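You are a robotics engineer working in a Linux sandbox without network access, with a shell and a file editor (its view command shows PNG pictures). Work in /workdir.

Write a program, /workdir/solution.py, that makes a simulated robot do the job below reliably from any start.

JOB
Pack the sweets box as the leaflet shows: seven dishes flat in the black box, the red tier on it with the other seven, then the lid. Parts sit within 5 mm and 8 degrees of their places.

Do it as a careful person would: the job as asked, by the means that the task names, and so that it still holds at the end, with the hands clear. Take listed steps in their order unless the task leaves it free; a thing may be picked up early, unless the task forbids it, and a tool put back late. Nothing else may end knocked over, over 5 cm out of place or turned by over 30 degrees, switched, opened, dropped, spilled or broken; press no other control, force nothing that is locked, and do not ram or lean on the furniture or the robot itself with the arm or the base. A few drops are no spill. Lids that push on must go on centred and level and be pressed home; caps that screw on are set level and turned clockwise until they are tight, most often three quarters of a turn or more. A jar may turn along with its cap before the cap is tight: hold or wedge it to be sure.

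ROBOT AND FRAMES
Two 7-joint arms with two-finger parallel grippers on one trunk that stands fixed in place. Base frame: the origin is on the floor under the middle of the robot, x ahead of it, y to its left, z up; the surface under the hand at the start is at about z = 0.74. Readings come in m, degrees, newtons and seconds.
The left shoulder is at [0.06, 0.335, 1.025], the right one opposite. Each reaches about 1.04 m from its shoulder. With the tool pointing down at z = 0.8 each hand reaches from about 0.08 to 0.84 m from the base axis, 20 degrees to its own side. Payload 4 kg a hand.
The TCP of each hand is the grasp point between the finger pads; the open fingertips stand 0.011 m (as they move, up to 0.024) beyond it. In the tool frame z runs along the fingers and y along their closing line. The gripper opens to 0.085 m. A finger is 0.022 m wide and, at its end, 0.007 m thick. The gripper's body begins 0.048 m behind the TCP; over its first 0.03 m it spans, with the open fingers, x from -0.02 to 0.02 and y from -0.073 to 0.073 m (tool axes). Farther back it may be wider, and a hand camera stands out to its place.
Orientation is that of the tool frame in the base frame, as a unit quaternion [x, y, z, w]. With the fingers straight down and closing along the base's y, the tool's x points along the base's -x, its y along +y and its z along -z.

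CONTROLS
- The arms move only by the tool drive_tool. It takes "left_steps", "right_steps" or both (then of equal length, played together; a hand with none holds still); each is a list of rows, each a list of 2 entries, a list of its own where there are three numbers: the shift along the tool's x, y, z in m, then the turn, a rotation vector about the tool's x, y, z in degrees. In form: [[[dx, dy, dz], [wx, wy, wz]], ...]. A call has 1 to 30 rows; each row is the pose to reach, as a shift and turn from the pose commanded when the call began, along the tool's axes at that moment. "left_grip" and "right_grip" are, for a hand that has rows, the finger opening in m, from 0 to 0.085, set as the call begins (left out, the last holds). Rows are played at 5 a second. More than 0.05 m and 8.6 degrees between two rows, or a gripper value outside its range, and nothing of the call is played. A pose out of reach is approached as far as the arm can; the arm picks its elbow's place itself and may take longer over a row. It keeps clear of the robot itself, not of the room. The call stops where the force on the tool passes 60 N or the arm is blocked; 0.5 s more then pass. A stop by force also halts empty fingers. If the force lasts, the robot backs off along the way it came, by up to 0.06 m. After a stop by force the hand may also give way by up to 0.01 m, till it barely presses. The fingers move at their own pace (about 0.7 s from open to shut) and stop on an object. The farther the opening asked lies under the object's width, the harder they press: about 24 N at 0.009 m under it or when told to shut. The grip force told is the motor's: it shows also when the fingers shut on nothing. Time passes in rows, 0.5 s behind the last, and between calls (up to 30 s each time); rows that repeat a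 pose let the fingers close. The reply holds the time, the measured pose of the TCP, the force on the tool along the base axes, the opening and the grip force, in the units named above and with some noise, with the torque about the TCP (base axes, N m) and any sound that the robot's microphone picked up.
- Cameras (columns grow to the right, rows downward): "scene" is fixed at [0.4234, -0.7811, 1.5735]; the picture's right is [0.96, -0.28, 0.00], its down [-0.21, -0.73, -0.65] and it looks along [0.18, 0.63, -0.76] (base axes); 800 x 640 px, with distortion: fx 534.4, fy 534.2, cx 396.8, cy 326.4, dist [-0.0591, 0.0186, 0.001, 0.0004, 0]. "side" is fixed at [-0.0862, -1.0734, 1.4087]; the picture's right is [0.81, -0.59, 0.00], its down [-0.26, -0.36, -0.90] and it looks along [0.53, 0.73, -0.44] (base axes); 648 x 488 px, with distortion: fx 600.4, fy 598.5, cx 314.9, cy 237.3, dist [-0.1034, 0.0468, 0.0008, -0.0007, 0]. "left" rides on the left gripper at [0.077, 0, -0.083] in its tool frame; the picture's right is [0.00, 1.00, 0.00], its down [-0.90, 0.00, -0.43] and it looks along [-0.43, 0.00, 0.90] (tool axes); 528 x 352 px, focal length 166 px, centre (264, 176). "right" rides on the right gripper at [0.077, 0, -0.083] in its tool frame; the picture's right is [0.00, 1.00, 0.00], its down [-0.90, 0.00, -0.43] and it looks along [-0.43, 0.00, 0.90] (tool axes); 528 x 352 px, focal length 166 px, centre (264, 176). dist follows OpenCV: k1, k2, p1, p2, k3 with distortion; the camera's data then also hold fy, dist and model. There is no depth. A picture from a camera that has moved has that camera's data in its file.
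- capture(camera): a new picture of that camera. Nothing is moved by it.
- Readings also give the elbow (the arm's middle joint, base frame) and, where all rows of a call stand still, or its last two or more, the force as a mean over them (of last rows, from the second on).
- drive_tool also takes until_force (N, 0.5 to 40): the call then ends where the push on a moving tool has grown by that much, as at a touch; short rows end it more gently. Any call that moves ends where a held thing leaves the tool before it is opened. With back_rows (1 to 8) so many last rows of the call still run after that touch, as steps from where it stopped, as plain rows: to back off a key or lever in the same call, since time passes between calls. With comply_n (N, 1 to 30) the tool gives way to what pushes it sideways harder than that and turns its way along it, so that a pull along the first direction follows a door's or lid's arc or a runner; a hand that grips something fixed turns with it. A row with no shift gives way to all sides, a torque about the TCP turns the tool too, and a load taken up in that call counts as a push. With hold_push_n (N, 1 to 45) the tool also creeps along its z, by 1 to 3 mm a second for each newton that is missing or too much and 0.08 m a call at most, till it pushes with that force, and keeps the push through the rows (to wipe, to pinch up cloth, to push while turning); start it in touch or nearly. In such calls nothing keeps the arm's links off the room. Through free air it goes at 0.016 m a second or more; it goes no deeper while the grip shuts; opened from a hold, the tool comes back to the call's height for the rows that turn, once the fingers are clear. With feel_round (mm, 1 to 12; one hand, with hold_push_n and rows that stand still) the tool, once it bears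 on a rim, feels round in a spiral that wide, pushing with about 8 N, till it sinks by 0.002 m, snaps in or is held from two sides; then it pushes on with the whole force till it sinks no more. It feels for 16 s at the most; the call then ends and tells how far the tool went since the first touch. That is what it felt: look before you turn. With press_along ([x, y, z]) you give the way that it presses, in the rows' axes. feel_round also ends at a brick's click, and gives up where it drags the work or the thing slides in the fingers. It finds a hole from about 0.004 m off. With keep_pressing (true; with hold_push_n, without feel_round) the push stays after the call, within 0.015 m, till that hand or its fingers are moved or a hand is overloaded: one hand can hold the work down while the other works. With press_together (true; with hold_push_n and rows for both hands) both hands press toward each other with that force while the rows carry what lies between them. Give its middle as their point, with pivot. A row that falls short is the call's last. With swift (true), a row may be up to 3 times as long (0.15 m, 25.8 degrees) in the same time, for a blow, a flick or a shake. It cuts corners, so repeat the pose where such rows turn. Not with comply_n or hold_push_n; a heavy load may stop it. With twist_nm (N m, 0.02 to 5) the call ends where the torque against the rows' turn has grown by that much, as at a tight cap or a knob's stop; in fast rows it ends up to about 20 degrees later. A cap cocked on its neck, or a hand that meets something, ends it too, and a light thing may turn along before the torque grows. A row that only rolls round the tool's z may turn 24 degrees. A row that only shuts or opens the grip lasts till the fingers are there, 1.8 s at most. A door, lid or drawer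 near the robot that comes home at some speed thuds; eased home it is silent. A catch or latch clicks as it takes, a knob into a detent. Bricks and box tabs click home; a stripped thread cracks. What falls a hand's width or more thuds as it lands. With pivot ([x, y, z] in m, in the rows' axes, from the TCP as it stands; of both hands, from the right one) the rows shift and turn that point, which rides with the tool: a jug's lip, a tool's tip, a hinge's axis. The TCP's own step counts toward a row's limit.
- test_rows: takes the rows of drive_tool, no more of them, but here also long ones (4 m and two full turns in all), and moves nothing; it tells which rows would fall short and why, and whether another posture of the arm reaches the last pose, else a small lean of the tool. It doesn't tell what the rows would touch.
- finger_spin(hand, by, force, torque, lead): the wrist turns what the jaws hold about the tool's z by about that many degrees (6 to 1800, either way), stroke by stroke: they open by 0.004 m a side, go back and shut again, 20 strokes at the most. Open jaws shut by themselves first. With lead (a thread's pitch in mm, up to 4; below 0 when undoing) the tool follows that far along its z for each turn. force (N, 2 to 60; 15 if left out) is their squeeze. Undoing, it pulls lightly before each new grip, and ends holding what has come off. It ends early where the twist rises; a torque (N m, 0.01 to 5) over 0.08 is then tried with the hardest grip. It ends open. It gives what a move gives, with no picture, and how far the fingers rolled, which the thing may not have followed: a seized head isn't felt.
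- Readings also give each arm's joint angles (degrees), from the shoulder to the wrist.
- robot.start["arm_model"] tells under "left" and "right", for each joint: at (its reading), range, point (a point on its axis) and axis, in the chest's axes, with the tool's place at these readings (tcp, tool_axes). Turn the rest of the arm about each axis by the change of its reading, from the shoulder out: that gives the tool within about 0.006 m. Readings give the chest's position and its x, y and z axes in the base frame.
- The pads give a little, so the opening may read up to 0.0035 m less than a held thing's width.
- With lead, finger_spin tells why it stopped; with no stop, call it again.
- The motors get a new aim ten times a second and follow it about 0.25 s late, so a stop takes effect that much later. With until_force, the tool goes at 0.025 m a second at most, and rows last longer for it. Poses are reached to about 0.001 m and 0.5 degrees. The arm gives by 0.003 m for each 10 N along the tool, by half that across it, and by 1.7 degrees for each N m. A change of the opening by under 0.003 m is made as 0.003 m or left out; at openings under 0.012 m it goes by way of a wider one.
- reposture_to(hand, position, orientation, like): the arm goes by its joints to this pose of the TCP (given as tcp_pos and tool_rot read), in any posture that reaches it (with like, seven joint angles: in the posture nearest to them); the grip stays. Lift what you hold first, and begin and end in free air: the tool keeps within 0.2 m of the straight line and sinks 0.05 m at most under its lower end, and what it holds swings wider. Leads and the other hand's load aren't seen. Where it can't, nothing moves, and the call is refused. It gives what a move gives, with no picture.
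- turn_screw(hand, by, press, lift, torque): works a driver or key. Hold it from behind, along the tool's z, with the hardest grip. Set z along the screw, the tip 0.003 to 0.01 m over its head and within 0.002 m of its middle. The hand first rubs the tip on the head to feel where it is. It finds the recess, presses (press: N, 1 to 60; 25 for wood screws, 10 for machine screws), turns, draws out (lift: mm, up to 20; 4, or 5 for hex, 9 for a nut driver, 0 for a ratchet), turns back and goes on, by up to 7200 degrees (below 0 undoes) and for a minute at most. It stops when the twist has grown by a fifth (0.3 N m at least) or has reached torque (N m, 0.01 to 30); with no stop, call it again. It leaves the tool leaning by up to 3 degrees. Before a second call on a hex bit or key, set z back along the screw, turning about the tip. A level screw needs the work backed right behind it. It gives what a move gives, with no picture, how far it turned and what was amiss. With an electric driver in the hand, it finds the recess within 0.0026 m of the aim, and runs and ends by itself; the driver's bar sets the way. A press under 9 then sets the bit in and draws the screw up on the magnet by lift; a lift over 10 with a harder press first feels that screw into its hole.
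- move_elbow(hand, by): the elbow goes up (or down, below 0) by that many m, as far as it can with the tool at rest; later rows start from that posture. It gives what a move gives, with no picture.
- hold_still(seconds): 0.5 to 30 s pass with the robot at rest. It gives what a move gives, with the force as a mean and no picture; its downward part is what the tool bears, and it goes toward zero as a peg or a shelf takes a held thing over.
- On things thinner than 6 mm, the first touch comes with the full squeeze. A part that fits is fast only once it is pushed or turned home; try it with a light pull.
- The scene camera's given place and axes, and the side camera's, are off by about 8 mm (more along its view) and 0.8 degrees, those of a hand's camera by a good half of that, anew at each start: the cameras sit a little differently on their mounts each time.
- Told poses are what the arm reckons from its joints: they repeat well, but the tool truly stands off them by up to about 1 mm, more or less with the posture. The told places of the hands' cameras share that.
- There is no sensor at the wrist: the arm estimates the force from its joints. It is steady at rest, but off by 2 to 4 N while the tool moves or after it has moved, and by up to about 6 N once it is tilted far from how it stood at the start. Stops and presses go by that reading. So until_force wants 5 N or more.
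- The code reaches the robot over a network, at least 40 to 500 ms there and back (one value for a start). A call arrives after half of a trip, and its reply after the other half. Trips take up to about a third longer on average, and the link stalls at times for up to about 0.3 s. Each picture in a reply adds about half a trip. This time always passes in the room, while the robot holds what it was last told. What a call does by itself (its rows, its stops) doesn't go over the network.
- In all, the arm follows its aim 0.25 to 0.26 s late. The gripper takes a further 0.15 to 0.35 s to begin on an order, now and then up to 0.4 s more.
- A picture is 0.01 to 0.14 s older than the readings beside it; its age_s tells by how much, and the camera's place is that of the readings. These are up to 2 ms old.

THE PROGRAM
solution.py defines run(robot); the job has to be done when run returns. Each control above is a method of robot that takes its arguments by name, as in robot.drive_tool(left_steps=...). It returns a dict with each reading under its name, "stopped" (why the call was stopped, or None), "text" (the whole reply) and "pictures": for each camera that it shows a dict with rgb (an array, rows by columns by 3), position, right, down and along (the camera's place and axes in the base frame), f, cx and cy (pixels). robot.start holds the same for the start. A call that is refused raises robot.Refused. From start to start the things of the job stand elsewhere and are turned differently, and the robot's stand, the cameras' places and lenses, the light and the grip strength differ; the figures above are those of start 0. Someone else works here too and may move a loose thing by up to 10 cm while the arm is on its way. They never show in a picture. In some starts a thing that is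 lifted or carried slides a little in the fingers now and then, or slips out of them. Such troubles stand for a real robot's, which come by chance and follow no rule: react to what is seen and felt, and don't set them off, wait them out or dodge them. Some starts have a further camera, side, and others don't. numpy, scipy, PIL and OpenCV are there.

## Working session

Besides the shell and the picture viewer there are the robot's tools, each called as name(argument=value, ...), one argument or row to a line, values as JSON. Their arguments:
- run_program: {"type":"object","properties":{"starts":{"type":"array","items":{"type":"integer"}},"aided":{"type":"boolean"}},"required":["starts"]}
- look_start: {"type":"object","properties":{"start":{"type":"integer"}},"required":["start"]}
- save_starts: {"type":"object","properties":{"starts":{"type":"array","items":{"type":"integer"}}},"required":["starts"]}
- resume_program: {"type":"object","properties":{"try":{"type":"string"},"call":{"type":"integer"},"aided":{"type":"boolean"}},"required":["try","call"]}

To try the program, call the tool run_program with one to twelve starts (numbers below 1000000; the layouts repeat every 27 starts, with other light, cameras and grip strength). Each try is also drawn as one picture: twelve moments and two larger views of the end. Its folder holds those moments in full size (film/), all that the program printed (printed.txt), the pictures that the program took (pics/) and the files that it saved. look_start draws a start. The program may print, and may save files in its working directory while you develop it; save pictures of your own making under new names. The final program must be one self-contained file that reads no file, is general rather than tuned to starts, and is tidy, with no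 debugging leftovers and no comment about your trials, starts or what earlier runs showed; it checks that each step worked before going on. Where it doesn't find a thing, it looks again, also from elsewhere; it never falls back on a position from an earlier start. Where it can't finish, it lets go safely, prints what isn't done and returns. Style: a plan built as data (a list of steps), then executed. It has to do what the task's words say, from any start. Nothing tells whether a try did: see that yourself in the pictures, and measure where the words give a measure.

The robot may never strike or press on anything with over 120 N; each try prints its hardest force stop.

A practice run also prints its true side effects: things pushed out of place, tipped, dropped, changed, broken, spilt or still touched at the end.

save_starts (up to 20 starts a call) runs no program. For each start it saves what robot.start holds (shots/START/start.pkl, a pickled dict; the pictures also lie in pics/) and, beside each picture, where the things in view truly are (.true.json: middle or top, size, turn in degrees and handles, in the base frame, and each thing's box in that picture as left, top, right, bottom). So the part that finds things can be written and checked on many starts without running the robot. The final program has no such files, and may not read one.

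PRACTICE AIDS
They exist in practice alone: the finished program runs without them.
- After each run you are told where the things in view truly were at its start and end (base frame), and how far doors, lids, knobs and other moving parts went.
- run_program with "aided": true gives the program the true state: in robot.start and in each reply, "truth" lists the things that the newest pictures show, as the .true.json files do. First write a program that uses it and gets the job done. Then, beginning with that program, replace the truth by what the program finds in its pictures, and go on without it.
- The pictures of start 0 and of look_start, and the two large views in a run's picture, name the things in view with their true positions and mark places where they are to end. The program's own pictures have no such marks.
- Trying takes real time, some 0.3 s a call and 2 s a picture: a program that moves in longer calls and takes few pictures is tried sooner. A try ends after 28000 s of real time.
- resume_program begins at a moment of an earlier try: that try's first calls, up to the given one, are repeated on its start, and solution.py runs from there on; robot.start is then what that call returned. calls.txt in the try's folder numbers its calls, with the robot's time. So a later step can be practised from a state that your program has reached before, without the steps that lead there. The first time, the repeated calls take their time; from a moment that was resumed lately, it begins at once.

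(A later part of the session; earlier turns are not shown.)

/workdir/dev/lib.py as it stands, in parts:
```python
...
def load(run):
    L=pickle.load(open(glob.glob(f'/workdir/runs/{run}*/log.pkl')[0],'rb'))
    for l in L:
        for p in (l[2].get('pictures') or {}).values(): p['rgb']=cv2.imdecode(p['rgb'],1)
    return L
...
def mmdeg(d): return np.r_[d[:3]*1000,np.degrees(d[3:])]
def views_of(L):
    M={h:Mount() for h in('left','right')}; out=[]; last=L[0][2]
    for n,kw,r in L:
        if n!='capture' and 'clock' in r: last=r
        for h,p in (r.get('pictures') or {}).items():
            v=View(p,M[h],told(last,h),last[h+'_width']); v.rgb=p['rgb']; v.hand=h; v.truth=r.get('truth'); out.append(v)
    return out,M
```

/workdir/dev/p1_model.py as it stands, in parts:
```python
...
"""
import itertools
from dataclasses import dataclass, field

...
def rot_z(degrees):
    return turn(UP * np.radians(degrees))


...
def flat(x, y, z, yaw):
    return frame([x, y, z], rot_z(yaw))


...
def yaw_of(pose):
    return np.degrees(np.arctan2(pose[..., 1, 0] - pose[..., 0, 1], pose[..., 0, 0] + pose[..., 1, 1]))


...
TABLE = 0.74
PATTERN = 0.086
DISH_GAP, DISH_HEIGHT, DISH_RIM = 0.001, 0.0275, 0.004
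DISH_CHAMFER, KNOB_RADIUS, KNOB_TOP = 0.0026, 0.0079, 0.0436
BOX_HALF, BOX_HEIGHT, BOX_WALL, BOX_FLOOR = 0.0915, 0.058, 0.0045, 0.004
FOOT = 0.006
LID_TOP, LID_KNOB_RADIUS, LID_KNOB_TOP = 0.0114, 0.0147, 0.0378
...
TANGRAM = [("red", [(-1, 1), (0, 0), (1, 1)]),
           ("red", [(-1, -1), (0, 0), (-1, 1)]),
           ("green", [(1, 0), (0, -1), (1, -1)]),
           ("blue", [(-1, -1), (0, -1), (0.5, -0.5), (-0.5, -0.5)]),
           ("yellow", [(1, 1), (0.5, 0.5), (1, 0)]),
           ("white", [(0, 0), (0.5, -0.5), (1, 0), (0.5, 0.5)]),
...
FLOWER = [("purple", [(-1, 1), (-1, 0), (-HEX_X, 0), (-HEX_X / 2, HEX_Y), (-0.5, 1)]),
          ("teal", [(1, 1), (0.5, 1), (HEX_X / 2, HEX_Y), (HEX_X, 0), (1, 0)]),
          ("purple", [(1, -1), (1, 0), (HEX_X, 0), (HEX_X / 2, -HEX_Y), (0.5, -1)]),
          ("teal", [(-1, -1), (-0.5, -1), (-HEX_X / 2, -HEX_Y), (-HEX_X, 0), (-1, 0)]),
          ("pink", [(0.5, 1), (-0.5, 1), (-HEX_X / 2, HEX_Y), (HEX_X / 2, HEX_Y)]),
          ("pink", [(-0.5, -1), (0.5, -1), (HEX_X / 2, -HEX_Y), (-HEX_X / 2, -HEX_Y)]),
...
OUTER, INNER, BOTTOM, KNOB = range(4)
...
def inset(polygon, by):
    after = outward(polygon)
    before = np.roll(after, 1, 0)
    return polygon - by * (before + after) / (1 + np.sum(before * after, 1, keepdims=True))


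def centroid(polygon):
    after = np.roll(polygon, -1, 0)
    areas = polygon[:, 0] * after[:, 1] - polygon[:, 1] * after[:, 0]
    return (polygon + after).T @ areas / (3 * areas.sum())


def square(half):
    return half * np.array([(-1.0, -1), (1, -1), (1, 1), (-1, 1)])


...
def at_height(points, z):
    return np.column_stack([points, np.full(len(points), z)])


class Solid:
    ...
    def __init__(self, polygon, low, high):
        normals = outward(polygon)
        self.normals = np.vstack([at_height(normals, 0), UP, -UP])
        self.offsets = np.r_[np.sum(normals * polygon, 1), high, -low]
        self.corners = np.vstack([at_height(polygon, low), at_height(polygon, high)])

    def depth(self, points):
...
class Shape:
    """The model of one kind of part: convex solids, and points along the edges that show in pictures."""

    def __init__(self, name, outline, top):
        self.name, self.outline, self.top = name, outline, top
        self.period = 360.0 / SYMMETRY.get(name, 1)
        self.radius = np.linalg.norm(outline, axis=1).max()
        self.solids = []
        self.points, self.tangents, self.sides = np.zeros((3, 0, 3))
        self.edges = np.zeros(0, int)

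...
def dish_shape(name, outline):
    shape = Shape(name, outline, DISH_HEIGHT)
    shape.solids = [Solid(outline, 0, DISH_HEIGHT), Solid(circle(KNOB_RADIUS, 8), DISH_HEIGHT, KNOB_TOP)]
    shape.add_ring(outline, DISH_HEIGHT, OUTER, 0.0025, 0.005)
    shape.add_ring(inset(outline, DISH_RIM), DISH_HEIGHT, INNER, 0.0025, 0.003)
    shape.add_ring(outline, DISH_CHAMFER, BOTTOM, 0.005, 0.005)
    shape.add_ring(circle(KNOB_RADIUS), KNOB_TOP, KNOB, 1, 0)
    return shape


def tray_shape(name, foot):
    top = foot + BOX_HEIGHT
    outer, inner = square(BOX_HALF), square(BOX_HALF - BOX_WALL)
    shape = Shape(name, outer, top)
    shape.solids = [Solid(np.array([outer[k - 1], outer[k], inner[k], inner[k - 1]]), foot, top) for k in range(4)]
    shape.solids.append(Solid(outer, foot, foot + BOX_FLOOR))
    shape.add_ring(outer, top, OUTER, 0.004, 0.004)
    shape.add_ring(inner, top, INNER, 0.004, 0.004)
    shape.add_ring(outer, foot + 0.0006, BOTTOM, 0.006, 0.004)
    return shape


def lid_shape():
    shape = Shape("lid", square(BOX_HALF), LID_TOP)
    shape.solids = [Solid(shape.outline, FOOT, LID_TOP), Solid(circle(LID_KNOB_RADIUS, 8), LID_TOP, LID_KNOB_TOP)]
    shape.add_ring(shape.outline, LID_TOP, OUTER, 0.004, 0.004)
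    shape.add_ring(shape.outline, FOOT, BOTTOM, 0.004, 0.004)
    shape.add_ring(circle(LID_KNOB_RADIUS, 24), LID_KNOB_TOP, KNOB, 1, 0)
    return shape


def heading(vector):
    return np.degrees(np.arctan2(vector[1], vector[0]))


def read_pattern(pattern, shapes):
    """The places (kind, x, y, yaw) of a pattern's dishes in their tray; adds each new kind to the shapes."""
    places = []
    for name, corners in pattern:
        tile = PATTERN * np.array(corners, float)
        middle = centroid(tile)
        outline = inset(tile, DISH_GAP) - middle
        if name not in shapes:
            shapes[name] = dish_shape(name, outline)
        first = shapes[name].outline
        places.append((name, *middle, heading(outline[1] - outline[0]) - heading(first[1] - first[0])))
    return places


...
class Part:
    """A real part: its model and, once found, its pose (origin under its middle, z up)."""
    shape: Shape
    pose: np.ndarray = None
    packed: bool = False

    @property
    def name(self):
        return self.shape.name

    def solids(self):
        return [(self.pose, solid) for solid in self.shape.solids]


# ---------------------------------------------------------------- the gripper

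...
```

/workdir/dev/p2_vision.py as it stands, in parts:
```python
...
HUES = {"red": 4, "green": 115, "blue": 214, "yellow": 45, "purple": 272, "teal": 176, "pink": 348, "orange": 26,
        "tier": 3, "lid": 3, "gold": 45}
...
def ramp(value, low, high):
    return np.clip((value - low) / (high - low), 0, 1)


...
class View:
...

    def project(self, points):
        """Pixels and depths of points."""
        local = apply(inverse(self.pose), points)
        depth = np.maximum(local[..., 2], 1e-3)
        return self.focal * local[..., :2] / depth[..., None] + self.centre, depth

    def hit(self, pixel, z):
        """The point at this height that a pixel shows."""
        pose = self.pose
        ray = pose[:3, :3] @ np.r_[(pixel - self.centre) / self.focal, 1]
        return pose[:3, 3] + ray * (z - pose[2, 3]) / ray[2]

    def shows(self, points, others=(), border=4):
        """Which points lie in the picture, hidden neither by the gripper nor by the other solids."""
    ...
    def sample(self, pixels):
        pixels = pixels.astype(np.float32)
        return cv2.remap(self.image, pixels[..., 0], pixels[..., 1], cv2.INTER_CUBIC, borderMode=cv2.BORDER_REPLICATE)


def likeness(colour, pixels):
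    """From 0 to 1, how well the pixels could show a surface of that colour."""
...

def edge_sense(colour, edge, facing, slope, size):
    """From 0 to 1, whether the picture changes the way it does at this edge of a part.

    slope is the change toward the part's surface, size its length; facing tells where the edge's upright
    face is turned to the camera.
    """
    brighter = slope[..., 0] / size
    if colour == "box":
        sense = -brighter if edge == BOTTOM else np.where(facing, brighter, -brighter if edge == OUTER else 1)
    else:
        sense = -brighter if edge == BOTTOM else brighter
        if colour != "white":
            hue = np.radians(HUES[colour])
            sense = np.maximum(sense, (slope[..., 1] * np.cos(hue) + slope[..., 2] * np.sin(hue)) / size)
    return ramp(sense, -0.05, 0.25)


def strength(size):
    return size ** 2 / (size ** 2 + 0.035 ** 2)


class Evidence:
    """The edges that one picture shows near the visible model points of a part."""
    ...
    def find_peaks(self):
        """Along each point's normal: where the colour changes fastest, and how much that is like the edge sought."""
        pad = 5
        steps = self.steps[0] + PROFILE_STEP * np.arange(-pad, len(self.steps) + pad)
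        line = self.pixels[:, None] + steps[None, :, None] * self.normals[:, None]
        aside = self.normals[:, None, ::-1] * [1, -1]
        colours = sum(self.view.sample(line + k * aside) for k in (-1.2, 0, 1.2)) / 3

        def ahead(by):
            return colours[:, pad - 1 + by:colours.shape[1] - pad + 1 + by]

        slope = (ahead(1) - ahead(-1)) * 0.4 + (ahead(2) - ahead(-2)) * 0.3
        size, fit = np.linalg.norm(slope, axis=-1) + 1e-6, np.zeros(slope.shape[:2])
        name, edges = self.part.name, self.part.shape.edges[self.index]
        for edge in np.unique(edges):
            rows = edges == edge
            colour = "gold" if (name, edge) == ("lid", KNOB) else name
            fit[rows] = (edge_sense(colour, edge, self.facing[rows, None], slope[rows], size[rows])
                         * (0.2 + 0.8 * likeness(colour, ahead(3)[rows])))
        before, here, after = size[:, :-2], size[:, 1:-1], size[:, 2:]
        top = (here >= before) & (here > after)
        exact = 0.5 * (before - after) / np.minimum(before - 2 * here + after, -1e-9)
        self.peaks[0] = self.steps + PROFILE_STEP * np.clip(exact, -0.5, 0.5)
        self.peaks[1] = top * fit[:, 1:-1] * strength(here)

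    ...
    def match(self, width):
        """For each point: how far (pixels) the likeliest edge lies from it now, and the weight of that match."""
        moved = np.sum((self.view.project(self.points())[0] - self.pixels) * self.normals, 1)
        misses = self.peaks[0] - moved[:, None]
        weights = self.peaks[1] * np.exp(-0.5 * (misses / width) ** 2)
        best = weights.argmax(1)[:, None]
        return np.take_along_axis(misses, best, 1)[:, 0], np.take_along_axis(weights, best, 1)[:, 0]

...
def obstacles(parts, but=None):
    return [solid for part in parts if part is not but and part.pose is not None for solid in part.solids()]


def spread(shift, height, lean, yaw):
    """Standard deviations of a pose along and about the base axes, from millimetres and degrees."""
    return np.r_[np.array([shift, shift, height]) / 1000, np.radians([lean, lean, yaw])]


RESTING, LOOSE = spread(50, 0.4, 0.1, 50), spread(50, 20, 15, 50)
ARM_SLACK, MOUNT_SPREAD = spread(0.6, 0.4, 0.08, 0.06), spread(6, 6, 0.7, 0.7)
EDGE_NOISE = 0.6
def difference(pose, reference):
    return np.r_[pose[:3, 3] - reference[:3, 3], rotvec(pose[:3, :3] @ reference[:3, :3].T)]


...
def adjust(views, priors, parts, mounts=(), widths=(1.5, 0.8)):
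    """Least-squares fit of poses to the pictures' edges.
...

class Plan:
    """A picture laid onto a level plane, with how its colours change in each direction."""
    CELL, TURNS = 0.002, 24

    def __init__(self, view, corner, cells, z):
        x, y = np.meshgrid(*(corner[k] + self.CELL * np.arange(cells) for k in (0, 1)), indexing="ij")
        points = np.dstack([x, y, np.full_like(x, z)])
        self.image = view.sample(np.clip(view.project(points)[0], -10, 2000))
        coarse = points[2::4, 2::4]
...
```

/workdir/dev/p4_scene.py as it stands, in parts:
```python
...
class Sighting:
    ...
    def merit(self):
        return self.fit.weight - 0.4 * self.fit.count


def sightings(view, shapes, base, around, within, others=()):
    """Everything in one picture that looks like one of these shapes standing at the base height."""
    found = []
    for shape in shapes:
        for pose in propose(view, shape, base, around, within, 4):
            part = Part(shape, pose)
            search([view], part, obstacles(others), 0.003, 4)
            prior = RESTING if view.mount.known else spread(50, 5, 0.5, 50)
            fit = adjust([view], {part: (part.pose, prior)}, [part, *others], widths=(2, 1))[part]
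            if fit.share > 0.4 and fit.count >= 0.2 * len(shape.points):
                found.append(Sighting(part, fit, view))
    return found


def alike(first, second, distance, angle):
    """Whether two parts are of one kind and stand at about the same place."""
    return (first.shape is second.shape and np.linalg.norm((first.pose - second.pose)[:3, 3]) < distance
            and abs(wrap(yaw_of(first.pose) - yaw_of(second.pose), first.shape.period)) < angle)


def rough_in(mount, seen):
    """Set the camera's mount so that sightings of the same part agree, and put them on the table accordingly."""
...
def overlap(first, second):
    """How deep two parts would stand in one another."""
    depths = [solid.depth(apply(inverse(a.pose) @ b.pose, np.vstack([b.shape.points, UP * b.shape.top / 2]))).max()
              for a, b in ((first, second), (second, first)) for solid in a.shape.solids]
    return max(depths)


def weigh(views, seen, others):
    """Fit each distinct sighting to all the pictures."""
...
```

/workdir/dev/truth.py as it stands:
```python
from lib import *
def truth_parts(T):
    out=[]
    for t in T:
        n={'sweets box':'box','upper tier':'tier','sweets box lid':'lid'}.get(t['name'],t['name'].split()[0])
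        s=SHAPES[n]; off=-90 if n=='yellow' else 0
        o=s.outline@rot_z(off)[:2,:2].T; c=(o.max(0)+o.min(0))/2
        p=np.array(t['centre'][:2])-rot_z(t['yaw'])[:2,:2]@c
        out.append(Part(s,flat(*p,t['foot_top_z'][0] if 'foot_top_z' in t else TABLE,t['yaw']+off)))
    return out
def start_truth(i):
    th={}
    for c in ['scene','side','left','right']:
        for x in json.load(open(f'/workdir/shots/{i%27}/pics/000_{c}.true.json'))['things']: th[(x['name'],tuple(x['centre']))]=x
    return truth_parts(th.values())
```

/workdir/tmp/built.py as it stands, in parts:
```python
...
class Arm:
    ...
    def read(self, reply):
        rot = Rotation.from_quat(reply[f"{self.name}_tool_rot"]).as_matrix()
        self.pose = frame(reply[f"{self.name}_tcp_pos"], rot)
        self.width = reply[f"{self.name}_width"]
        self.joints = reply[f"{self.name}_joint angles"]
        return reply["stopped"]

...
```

```bash
cd /workdir; python3 - <<'E'
p='/workdir/dev/p1_model.py'; s=open(p).read()
s=s.replace('''    def __init__(self, name, outline, top):
        self.name, self.outline, self.top = name, outline, top
''','''    def __init__(self, name, outline, top, handle):
        self.name, self.outline, self.top = name, outline, top
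        self.handle, self.opening = handle, handle + 0.013
''')
s=s.replace("Shape(name, outline, DISH_HEIGHT)","Shape(name, outline, DISH_HEIGHT, 2 * KNOB_RADIUS)")
s=s.replace("Shape(name, outer, top)","Shape(name, outer, top, BOX_WALL + 0.002)")
s=s.replace('Shape("lid", square(BOX_HALF), LID_TOP)','Shape("lid", square(BOX_HALF), LID_TOP, 2 * LID_KNOB_RADIUS)')
a=s.index("def read_pattern"); b=s.index("# ---------------------------------------------------------------- the gripper")
s=s[:a]+'''def read_pattern(pattern, floor, shapes):
    """The places (kind, pose in the tray) of a pattern's dishes; adds each new kind to the shapes."""
    places = []
    for name, corners in pattern:
        tile = PATTERN * np.array(corners, float)
        middle = centroid(tile)
        outline = inset(tile, DISH_GAP) - middle
        if name not in shapes:
            shapes[name] = dish_shape(name, outline)
        first = shapes[name].outline
        places.append((name, flat(*middle, floor, heading(outline[1] - outline[0]) - heading(first[1] - first[0]))))
    return places


SHAPES = {"box": tray_shape("box", 0), "tier": tray_shape("tier", FOOT), "lid": lid_shape()}
PLACES = {"box": read_pattern(TANGRAM, BOX_FLOOR, SHAPES), "tier": read_pattern(FLOWER, FOOT + BOX_FLOOR, SHAPES)}


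@dataclass(eq=False)
class Part:
    """A real part: its model, its pose while that is known (origin under its middle), and the tray that bears it."""
    shape: Shape
    pose: np.ndarray = None
    tray: "Part" = None

    @property
    def name(self):
        return self.shape.name

    def solids(self):
        return [(self.pose, solid) for solid in self.shape.solids]

    def turns(self, pose):
        """The poses that look the same as this one for a part of this shape."""
        return [pose @ flat(0, 0, 0, yaw) for yaw in np.arange(0, 359, self.shape.period)]


def all_parts():
    dishes = [name for places in PLACES.values() for name, _ in places]
    return [Part(SHAPES[name]) for name in ["box", "tier", "lid", *dishes]]


'''+s[b:]
s=s.replace('''        self.corners = np.vstack([at_height(polygon, low), at_height(polygon, high)])
''','''        self.polygon, self.low, self.high = polygon, low, high
        self.corners = np.vstack([at_height(polygon, low), at_height(polygon, high)])

    def skin(self, spacing):
        """Points all over the surface."""
        ring = np.vstack([np.linspace(start, end, int(np.linalg.norm(end - start) / spacing) + 1, endpoint=False)
                          for start, end in zip(self.polygon, np.roll(self.polygon, -1, 0))])
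        levels = np.linspace(self.low, self.high, int((self.high - self.low) / spacing) + 2)
        inner = (ring[::2] + centroid(self.polygon)) / 2
        return np.vstack([at_height(ring, z) for z in levels] + [at_height(inner, z) for z in (self.low, self.high)])
''')
s=s.replace("import itertools\n","import functools\nimport itertools\n")
open(p,'w').write(s)

p='/workdir/dev/p2_vision.py'; s=open(p).read()
s=s.replace("spread(6, 6, 0.7, 0.7)","spread(6, 12, 0.7, 0.7)")
a=s.index("class Plan:")
s=s[:a]+'''class Overhead:
    """A picture laid onto a level plane, with how its colours change in each direction."""
    CELL, TURNS, MARGIN = 0.002, 24, 68

    def __init__(self, view, around, within, z):
        self.cells = int(2 * within / self.CELL)
        self.corner = np.asarray(around[:2]) - within
        steps = self.CELL * np.arange(-self.MARGIN, self.cells + self.MARGIN)
        x, y = np.meshgrid(self.corner[0] + steps, self.corner[1] + steps, indexing="ij")
        points = np.dstack([x, y, np.full_like(x, z)])
        self.image = view.sample(np.clip(view.project(points)[0], -10, 2000))
        coarse = points[2::4, 2::4]
        shown = view.shows(coarse.reshape(-1, 3)).reshape(coarse.shape[:2]).astype(np.float32)
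        self.shown = cv2.resize(shown, x.shape)
        to_camera = (view.pose[:3, 3] - points)[..., :2].astype(np.float32)
        slopes = [cv2.Sobel(self.image, cv2.CV_32F, dx, 1 - dx, scale=1 / 8) for dx in (0, 1)]
        steepest = sum(np.einsum("ijk,ijk->ij", slope, slope) for slope in slopes) + 1e-9
        self.directions = []
        for angle in np.arange(self.TURNS) * 2 * np.pi / self.TURNS:
            side = np.array([np.cos(angle), np.sin(angle)], np.float32)
            slope = -side[0] * slopes[0] - side[1] * slopes[1]
            size = np.sqrt(np.einsum("ijk,ijk->ij", slope, slope)) + 1e-6
            sharp = strength(size) * (size ** 2 / steepest) ** 2 * self.shown
            self.directions.append((side, to_camera @ side > 0, cv2.split(slope / size[..., None]), sharp))

    def responses(self, colour, edge):
        """For each direction of an edge's upright face: how much each cell looks like that edge."""
        like, unseen = 0.15 + 0.85 * likeness(colour, self.image), 0.2 * (1 - self.shown)
        maps = []
        for side, facing, change, sharp in self.directions:
            inside = cv2.warpAffine(like, np.float32([[1, 0, side[1]], [0, 1, side[0]]]), like.shape)
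            response = edge_sense(colour, edge, facing, change) * inside * sharp
            maps.append((response * facing if edge == BOTTOM else response) + unseen)
        return maps


def propose(overhead, shape, base, count):
    """The likeliest poses of a level part that stands at the base height; overhead(z) gives the picture at a height."""
    rims = {"box": [OUTER], "tier": [OUTER], "lid": [OUTER]}.get(shape.name, [OUTER, INNER])
    plane = overhead(base + shape.top)
    maps = dict.fromkeys(rims, plane.responses(shape.name, OUTER))
    if shape.name in PLACES:
        maps[BOTTOM] = overhead(base + shape.points[:, 2].min()).responses(shape.name, BOTTOM)
    chosen = np.flatnonzero(np.isin(shape.edges, list(maps)))
    chosen = chosen[::max(1, len(chosen) // 50)]
    best, best_yaw = np.zeros((2, plane.cells, plane.cells), np.float32)
    for yaw in np.arange(0, shape.period, min(6, np.degrees(0.004 / shape.radius))):
        rot = rot_z(yaw)
        cells = np.rint(shape.points[chosen] @ rot.T / plane.CELL).astype(int) + plane.MARGIN
        sides = shape.sides[chosen] @ rot.T
        turns = np.rint(np.arctan2(sides[:, 1], sides[:, 0]) / (2 * np.pi) * plane.TURNS).astype(int) % plane.TURNS
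        total = np.zeros_like(best)
        for edge, direction, (i, j, _) in zip(shape.edges[chosen], turns, cells):
            total += maps[edge][direction][i:i + plane.cells, j:j + plane.cells]
        best_yaw[total > best] = yaw
        np.maximum(best, total, out=best)
    poses = []
    while len(poses) < count and best.max() > 0.26 * len(chosen):
        i, j = np.unravel_index(best.argmax(), best.shape)
        poses.append(flat(*(plane.corner + plane.CELL * np.array([i, j])), base, best_yaw[i, j]))
        best[max(0, i - 6):i + 7, max(0, j - 6):j + 7] = 0
    return poses
'''
a=s.index("def edge_sense"); b=s.index("def strength")
s=s[:a]+'''def edge_sense(colour, edge, facing, change):
    """From 0 to 1, whether the picture changes the way it does at this edge of a part.

    change holds the three channels of the unit change toward the part's surface; facing tells where the edge's
    upright face is turned to the camera.
    """
    brighter = change[0]
    if colour == "box":
        sense = -brighter if edge == BOTTOM else np.where(facing, brighter, -brighter if edge == OUTER else 1)
    else:
        sense = -brighter if edge == BOTTOM else brighter
        if colour != "white":
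            hue = np.float32(np.radians(HUES[colour]))
            sense = np.maximum(sense, change[1] * np.cos(hue) + change[2] * np.sin(hue))
    return ramp(sense, -0.05, 0.25)


'''+s[b:]
s=s.replace('''            fit[rows] = (edge_sense(colour, edge, self.facing[rows, None], slope[rows], size[rows])
''','''            fit[rows] = (edge_sense(colour, edge, self.facing[rows, None], np.moveaxis(slope[rows], -1, 0) / size[rows])
''')
open(p,'w').write(s)

p='/workdir/dev/p4_scene.py'; s=open(p).read()
s=s.replace('''    found = []
    for shape in shapes:
        for pose in propose(view, shape, base, around, within, 4):''','''    found, overhead = [], functools.cache(lambda z: Overhead(view, around, within, z))
    for shape in shapes:
        for pose in propose(overhead, shape, base, 4):''')
s=s.replace("self.fit.weight - 0.4 * self.fit.count","self.fit.weight - 0.5 * self.fit.count")
s=s.replace("fit.share > 0.4 and","fit.share > 0.48 and")
s+='''

def choose(seen, wanted, others):
    """Give the wanted parts the poses of the best sightings that leave room for one another and for the others."""
    chosen = []
    for one in sorted(seen, key=lambda one: -one.merit * (1 if one.part.shape.radius < 0.12 else 2)):
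        part = next((part for part in wanted if part.shape is one.part.shape and part.pose is None), None)
        taken = [other for other in (*wanted, *others) if other.pose is not None]
        if part and one.fit.share > 0.56 and all(overlap(one.part, other) < 0.006 and not alike(one.part, other, 0.02, 360)
                                                 for other in taken):
            part.pose = one.part.pose
            chosen.append(part)
    return chosen


def calibrate(mount, views):
    """Work out how the camera sits from pictures all round the parts; returns the parts that they show."""
    seen = [one for view in views for one in sightings(view, SHAPES.values(), TABLE, view.middle, 0.24)]
    rough_in(mount, seen)
    mount.known = True
    parts = choose(weigh(views, seen, []), all_parts(), [])
    priors = {part: (flat(*part.pose[:2, 3], TABLE, yaw_of(part.pose)), RESTING) for part in parts}
    fits = adjust(views, priors, parts, [mount], (2, 1.2, 0.8))
    return [Sighting(part, fit, None) for part, fit in fits.items()]
'''
open(p,'w').write(s)
p='/workdir/dev/p2_vision.py'; s=open(p).read()
s=s.replace('''    def project(self, points):''','''    @property
    def middle(self):
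        """The point of the table round which the picture shows most."""
        return (self.hit(self.centre, TABLE) + self.pose[:3, 3]) / 2

    def project(self, points):''')
open(p,'w').write(s)
E
cat > tmp/sv.py <<'E'
import sys; sys.path.insert(0,'dev')
from truth import *
cv2.setNumThreads(1)
L=load(sys.argv[1]); T=start_truth(int(sys.argv[1].split('start')[1])); V,M=views_of(L)
for h in('left','right'):
    vs=[v for v in V[2:] if v.hand==h][:7]; t=time.time()
    W=calibrate(M[h],vs); print(h,round(time.time()-t),mmdeg(difference(M[h].pose,np.eye(4))))
    for w in sorted(W,key=lambda w:-w.merit):
        m=[q for q in T if alike(q,w.part,0.008,4)]
        print(' ',w.part.name,'%.2f %d'%(w.fit.share,w.fit.count),'T' if m else 'F',np.round((w.part.pose-m[0].pose)[:3,3]*1000,1) if m else w.part.pose[:2,3],end=';')
    print()
E
OMP_NUM_THREADS=1 python3 tmp/sv.py 009_start10 & OMP_NUM_THREADS=1 python3 -m cProfile -s tottime tmp/sv.py 010_start3 > tmp/o2; wait; head -30 tmp/o2
```

```text
left 21 [-1.697 -3.757  6.599 -0.512 -0.086 -0.368]
  red 0.88 1510 T [ 1.8  1.8 -0.2];  red 0.89 1247 T [ 0.1 -1.2 -0.3];  white 0.90 806 T [ 1.1 -1.2 -0.4];  yellow 0.90 542 T [ 2.5 -0.6 -0.1];  blue 0.87 528 T [-0.5 -1.5 -0.3];  yellow 0.88 484 T [ 1.2 -1.9  0. ];  tier 0.81 488 T [ 1.5 -2.8  0.2];  green 0.87 259 T [ 0.3 -0.7  0.9];
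right 23 [-4.549  6.001  7.098  0.036  0.15  -0.157]
  green 0.89 997 T [-0.3  2.   0.3];  tier 0.76 1384 T [ 1.3  0.3 -0.2];  box 0.84 935 T [-0.4 -0.1  0.2];  red 0.88 595 T [ 0.4  1.9 -0.2];  lid 0.92 506 T [ 1.6 -1.5  0.3];  orange 0.81 570 F [ 0.404 -0.461];  blue 0.80 535 T [-0.4  1.9 -0.2];  teal 0.85 429 T [-1.6 -2.2 -0.1];  yellow 0.87 377 T [ 1.7  1.3 -0.3];  pink 0.78 407 T [-0.2 -3.2  0.2];  white 0.83 317 T [0.8 1.7 0.1];  pink 0.62 522 T [-1.  -0.7  0.2];  purple 0.68 336 T [-0.8 -3.3 -0.2];  yellow 0.91 141 T [2.4 2.6 0. ];
left 36 [ -0.265  -4.618 -16.499  -0.072   0.135  -0.108]
  tier 0.83 1709 T [ 1.4  0.9 -0.1];  box 0.74 1427 T [ 0.6 -0.  -0.1];  red 0.82 868 T [-0.4  1.9 -0.3];  green 0.83 655 T [-0.7  2.1  0.3];  white 0.85 616 T [-0.3  2.2 -0.4];  lid 0.90 529 T [ 2.4 -0.2 -0.1];  yellow 0.89 542 T [ 1.4  3.3 -0. ];  red 0.79 732 T [-1.6  4.4 -0.1];  blue 0.79 524 T [-0.5  0.5  0.2];  teal 0.79 508 T [ 1.1 -1.7  0.6];  yellow 0.87 388 T [ 0.1  2.3 -0.1];  pink 0.72 535 T [ 0.9 -1.3  0.3];  purple 0.90 176 T [ 2.6 -3.1 -0.1];  pink 0.63 491 T [ 0.2 -2.2  0. ];  orange 0.57 178 F [ 0.667 -0.218];
right 20 [-0.492 -2.109  4.807 -0.09  -0.233  0.64 ]
  orange 0.86 1117 F [ 0.668 -0.213];  teal 0.88 872 T [ 1.1  1.2 -0.3];  purple 0.84 723 T [ 2.5  0.8 -0.1];  pink 0.82 767 T [ 0.8  1.5 -0.5];  purple 0.74 775 T [ 1.5 -0.6 -0. ];  pink 0.77 648 T [ 0.2  0.5 -0.5];  teal 0.83 513 T [ 1.4 -0.5  0. ];  lid 0.92 398 T [ 2.8  3.2 -0.5];  box 0.77 438 T [ 1.2 -2.2  2. ];
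         8724409 function calls (8708000 primitive calls) in 57.325 seconds

   Ordered by: internal time

   ncalls  tottime  percall  cumtime  percall filename:lineno(function)
      168   14.801    0.088   29.940    0.178 built.py:617(propose)
     1047    6.209    0.006    8.547    0.008 built.py:474(rate)
       84    3.204    0.038    7.907    0.094 built.py:585(__init__)
     4704    3.086    0.001    3.086    0.001 {warpAffine}
   181107    2.791    0.000    2.791    0.000 {method 'reduce' of 'numpy.ufunc' objects}
    10584    1.717    0.000    1.717    0.000 {remap}
     2184    1.527    0.001    1.527    0.001 {built-in method numpy._core._multiarray_umath.c_einsum}
    53343    1.434    0.000    2.725    0.000 built.py:159(blocks)
    16253    1.341    0.000    2.192    0.000 built.py:386(edge_sense)
    44374    1.183    0.000    1.183    0.000 _methods.py:98(_clip)
     3500    1.174    0.000    4.584    0.001 built.py:434(find_peaks)
      196    1.009    0.005    6.592    0.034 built.py:606(responses)
   164601    0.972    0.000    0.996    0.000 built.py:47(apply)
     2016    0.921    0.000    0.921    0.000 {split}
      513    0.883    0.002   12.868    0.025 built.py:501(search)
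    74163    0.711    0.000    0.711    0.000 {Rodrigues}
    97288    0.679    0.000    0.679    0.000 {method 'astype' of 'numpy.ndarray' objects}
    39743    0.617    0.000    1.125    0.000 built.py:312(ramp)
      515    0.548    0.001   12.468    0.024 built.py:522(adjust)
     4275    0.513    0.000    9.962    0.002 built.py:410(__init__)
     4359    0.497    0.000    4.437    0.001 built.py:359(shows)
```

```bash
cd /workdir; cat > tmp/sv2.py <<'E'
import sys; sys.path.insert(0,'dev')
from truth import *
cv2.setNumThreads(1)
L=load(sys.argv[1]); T=start_truth(int(sys.argv[1].split('start')[1])); V,M=views_of(L)
for h in('left','right'):
    vs=[v for v in V[2:] if v.hand==h][:7]; t=time.time()
    fn=f'tmp/cal_{sys.argv[1]}_{h}.pkl'
    if not os.path.exists(fn):
        W=calibrate(M[h],vs); pickle.dump((M[h].pose,[(w.part.name,w.part.pose) for w in W]),open(fn,'wb'))
    M[h].pose,P=pickle.load(open(fn,'rb')); M[h].known=True; parts=[Part(SHAPES[n],p) for n,p in P]
    built.ARM_SLACK=spread(0.05,0.05,0.03,0.03)
    for v in vs: v.slack=np.zeros(6)
    for it in range(2): adjust(vs,{p:(flat(*p.pose[:2,3],TABLE,yaw_of(p.pose)),spread(50,0.05,0.02,50)) for p in parts},parts,[M[h]],(1.5,1,0.8))
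    print(h,mmdeg(difference(M[h].pose,np.eye(4))))
    for p in parts:
        m=[q for q in T if alike(q,p,0.008,4)]; out=[]
        for ed in range(4):
            a=[];
            for v in vs:
                e=Evidence(v,p,obstacles(parts,p),3)
                if len(e.index)==0: continue
                mi,w=e.match(1.0); ok=(w>0.4)&(p.shape.edges[e.index]==ed)
                a+=list(zip(mi[ok],e.facing[ok]))
            a=np.array(a).reshape(-1,2); out.append(' '.join('%5.2f'%np.median(a[a[:,1]==f,0]) if (a[:,1]==f).sum()>8 else '  -  ' for f in(0,1)))
        print('  %-7s'%p.name,' | '.join(out),np.round((p.pose-m[0].pose)[:3,3]*1000,1) if m else '')
E
export OMP_NUM_THREADS=1; python3 tmp/sv2.py 009_start13 & python3 tmp/sv2.py 010_start3 > tmp/o2; wait; cat tmp/o2
```

```text
left [-0.564  3.482 -0.203 -0.319  0.072  0.183]
  tier     0.04 -0.02 | -0.17 -0.04 |   -    0.01 |   -     -   [ 0.6  0.4 -0. ]
  box     -0.03  0.02 |  0.08 -0.16 |   -    0.09 |   -     -   [-0.5 -0.  -0.1]
  lid      0.07  0.37 |   -     -   |   -    0.16 |  0.09 -0.22 [ 0.1 -1.   0. ]
  green   -0.02  0.12 | -0.04 -0.09 |   -    0.44 |  0.02 -0.17 [1.  1.7 0. ]
  red      0.38  0.07 | -0.08  0.14 |   -    0.29 | -0.01 -0.33 [-0.3  0.  -0. ]
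  white    0.23  0.03 | -0.17 -0.02 |   -    0.10 | -0.08 -0.07 [-0.2  0.7 -0. ]
  red      0.12 -0.09 | -0.14  0.07 |   -    0.50 |  0.18 -0.05 [-0.9 -0.5  0. ]
  blue    -0.02  0.29 | -0.06  0.08 |   -    0.12 |  0.03  0.08 [-0.5 -0.3  0.1]
  yellow   0.09 -0.08 | -0.15  0.04 |   -    0.47 | -0.00  0.02 [0.5 1.3 0. ]
  yellow  -0.04 -0.12 |  0.03 -0.03 |   -    0.15 |  0.11 -0.13 [-0.9  1.6  0. ]
  orange   0.09  0.04 | -0.01 -0.01 |   -    0.43 |  0.10   -   
  purple   0.13  0.00 | -0.08  0.12 |   -    0.29 |   -     -   [ 0.1 -1.1 -0. ]
  teal     0.10  0.14 | -0.01 -0.03 |   -     -   |   -     -   [ 1.5 -1.6 -0. ]
  pink     0.43 -0.06 | -0.09  0.06 |   -    0.39 |   -     -   [ 0.9 -1.  -0. ]
right [-5.819  2.463 -1.322 -0.162 -0.36  -0.391]
  box     -0.03 -0.04 |  0.03 -0.15 |   -    0.00 |   -     -   [-0.2  1.2 -0. ]
  lid      0.12  0.52 |   -     -   |   -   -0.16 |  0.27 -0.16 [ 0.7  0.4 -0. ]
  orange   0.17  0.03 | -0.16 -0.03 |   -    0.37 | -0.07 -0.01 
  teal     0.18  0.02 | -0.16  0.02 |   -    0.27 | -0.08  0.44 [1.5 0.3 0. ]
  tier    -0.09 -0.28 |  0.08  0.04 |   -   -0.11 |   -     -   [1.1 1.6 0. ]
  teal    -0.07 -0.05 | -0.15 -0.06 |   -    0.51 | -0.10  0.24 [1.2 0.1 0.1]
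  pink     0.21  0.05 | -0.20 -0.01 |   -    0.41 |  0.07 -0.27 [ 0.7  0.4 -0. ]
  pink     0.16  0.03 | -0.11 -0.04 |   -    0.06 | -0.23  0.67 [ 0.2 -0.3 -0. ]
  purple   0.15 -0.00 | -0.14  0.08 |   -    0.41 |  0.17 -0.07 [0.1 0.4 0. ]
  purple   0.00  0.12 | -0.08 -0.03 |   -    0.44 |  0.59 -0.32 [0.4 0.  0. ]
left [ -0.092  -4.695 -15.623  -0.118   0.094  -0.093]
  tier    -0.00 -0.14 | -0.22 -0.43 |   -    0.19 |   -     -   [ 1.   0.6 -0. ]
  box     -0.10 -0.08 |  0.08 -0.22 |   -    0.08 |   -     -   [ 0.4  0.2 -0.1]
  lid      0.01   -   |   -     -   |   -     -   | -0.02 -0.42 [1.2 0.  0.1]
  red      0.25 -0.21 | -0.18 -0.02 |   -    0.54 | -0.06 -0.31 [ 0.1  1.5 -0. ]
  green   -0.02 -0.04 | -0.12  0.00 |   -    0.56 | -0.04 -0.23 [-0.9  2.   0. ]
  yellow  -0.14 -0.20 | -0.19  0.05 |   -    0.36 | -0.03 -0.14 [1.  2.3 0. ]
  white    0.08 -0.07 | -0.26 -0.15 |   -    0.30 | -0.09 -0.19 [-0.2  1.4 -0.1]
  red      0.28 -0.20 | -0.35 -0.03 |   -    0.42 | -0.09 -0.14 [-1.1  3.2  0. ]
  blue     0.14  0.13 | -0.24 -0.04 |   -    0.26 |  0.06 -0.09 [-0.4  0.7  0. ]
  teal    -0.10 -0.08 | -0.24 -0.15 |   -    0.46 |  0.47  0.08 [ 0.9 -1.   0. ]
  yellow  -0.03 -0.08 | -0.14 -0.08 |   -    0.50 | -0.10 -0.02 [0.2 1.8 0. ]
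  pink     0.02 -0.17 | -0.20 -0.10 |   -    0.29 |  0.34 -0.22 [ 0.8 -0.4 -0. ]
  purple   0.16 -0.07 | -0.09  0.02 |   -    0.40 |   -     -   [ 1.8 -1.6 -0. ]
  pink     0.03 -0.10 | -0.21 -0.13 |   -    0.33 |   -   -0.12 [ 0.3 -1.4 -0. ]
  orange   0.22 -0.14 | -0.10 -0.05 |   -    0.54 |   -     -   
right [-0.198 -2.133  5.831 -0.175 -0.273  0.643]
  orange   0.14 -0.01 | -0.22 -0.06 |   -    0.51 | -0.02 -0.19 
  lid      0.31 -0.17 |   -     -   |   -    0.48 |  0.20 -0.27 [ 1.4  1.9 -0.1]
  teal    -0.00 -0.09 | -0.26 -0.02 |   -    0.42 |  0.18  0.01 [0.4 0.7 0. ]
  purple   0.10  0.01 | -0.13  0.01 |   -    0.38 |  0.04  0.53 [1.6 0.7 0.1]
  pink     0.16 -0.17 | -0.17 -0.05 |   -    0.26 | -0.09  0.33 [ 0.4  1.2 -0. ]
  box     -0.09 -0.07 | -0.03  0.08 |   -   -0.11 |   -     -   [ 0.2  1.3 -0. ]
  purple   0.08 -0.04 | -0.17 -0.09 |   -    0.30 | -0.30  0.33 [1.  0.2 0. ]
  teal    -0.13  0.19 | -0.27 -0.19 |   -    0.27 | -0.40   -   [ 1.2 -0.2  0. ]
  pink     0.21  0.04 | -0.20 -0.15 |   -    0.33 | -0.15  0.12 [ 0.1  0.2 -0. ]
```

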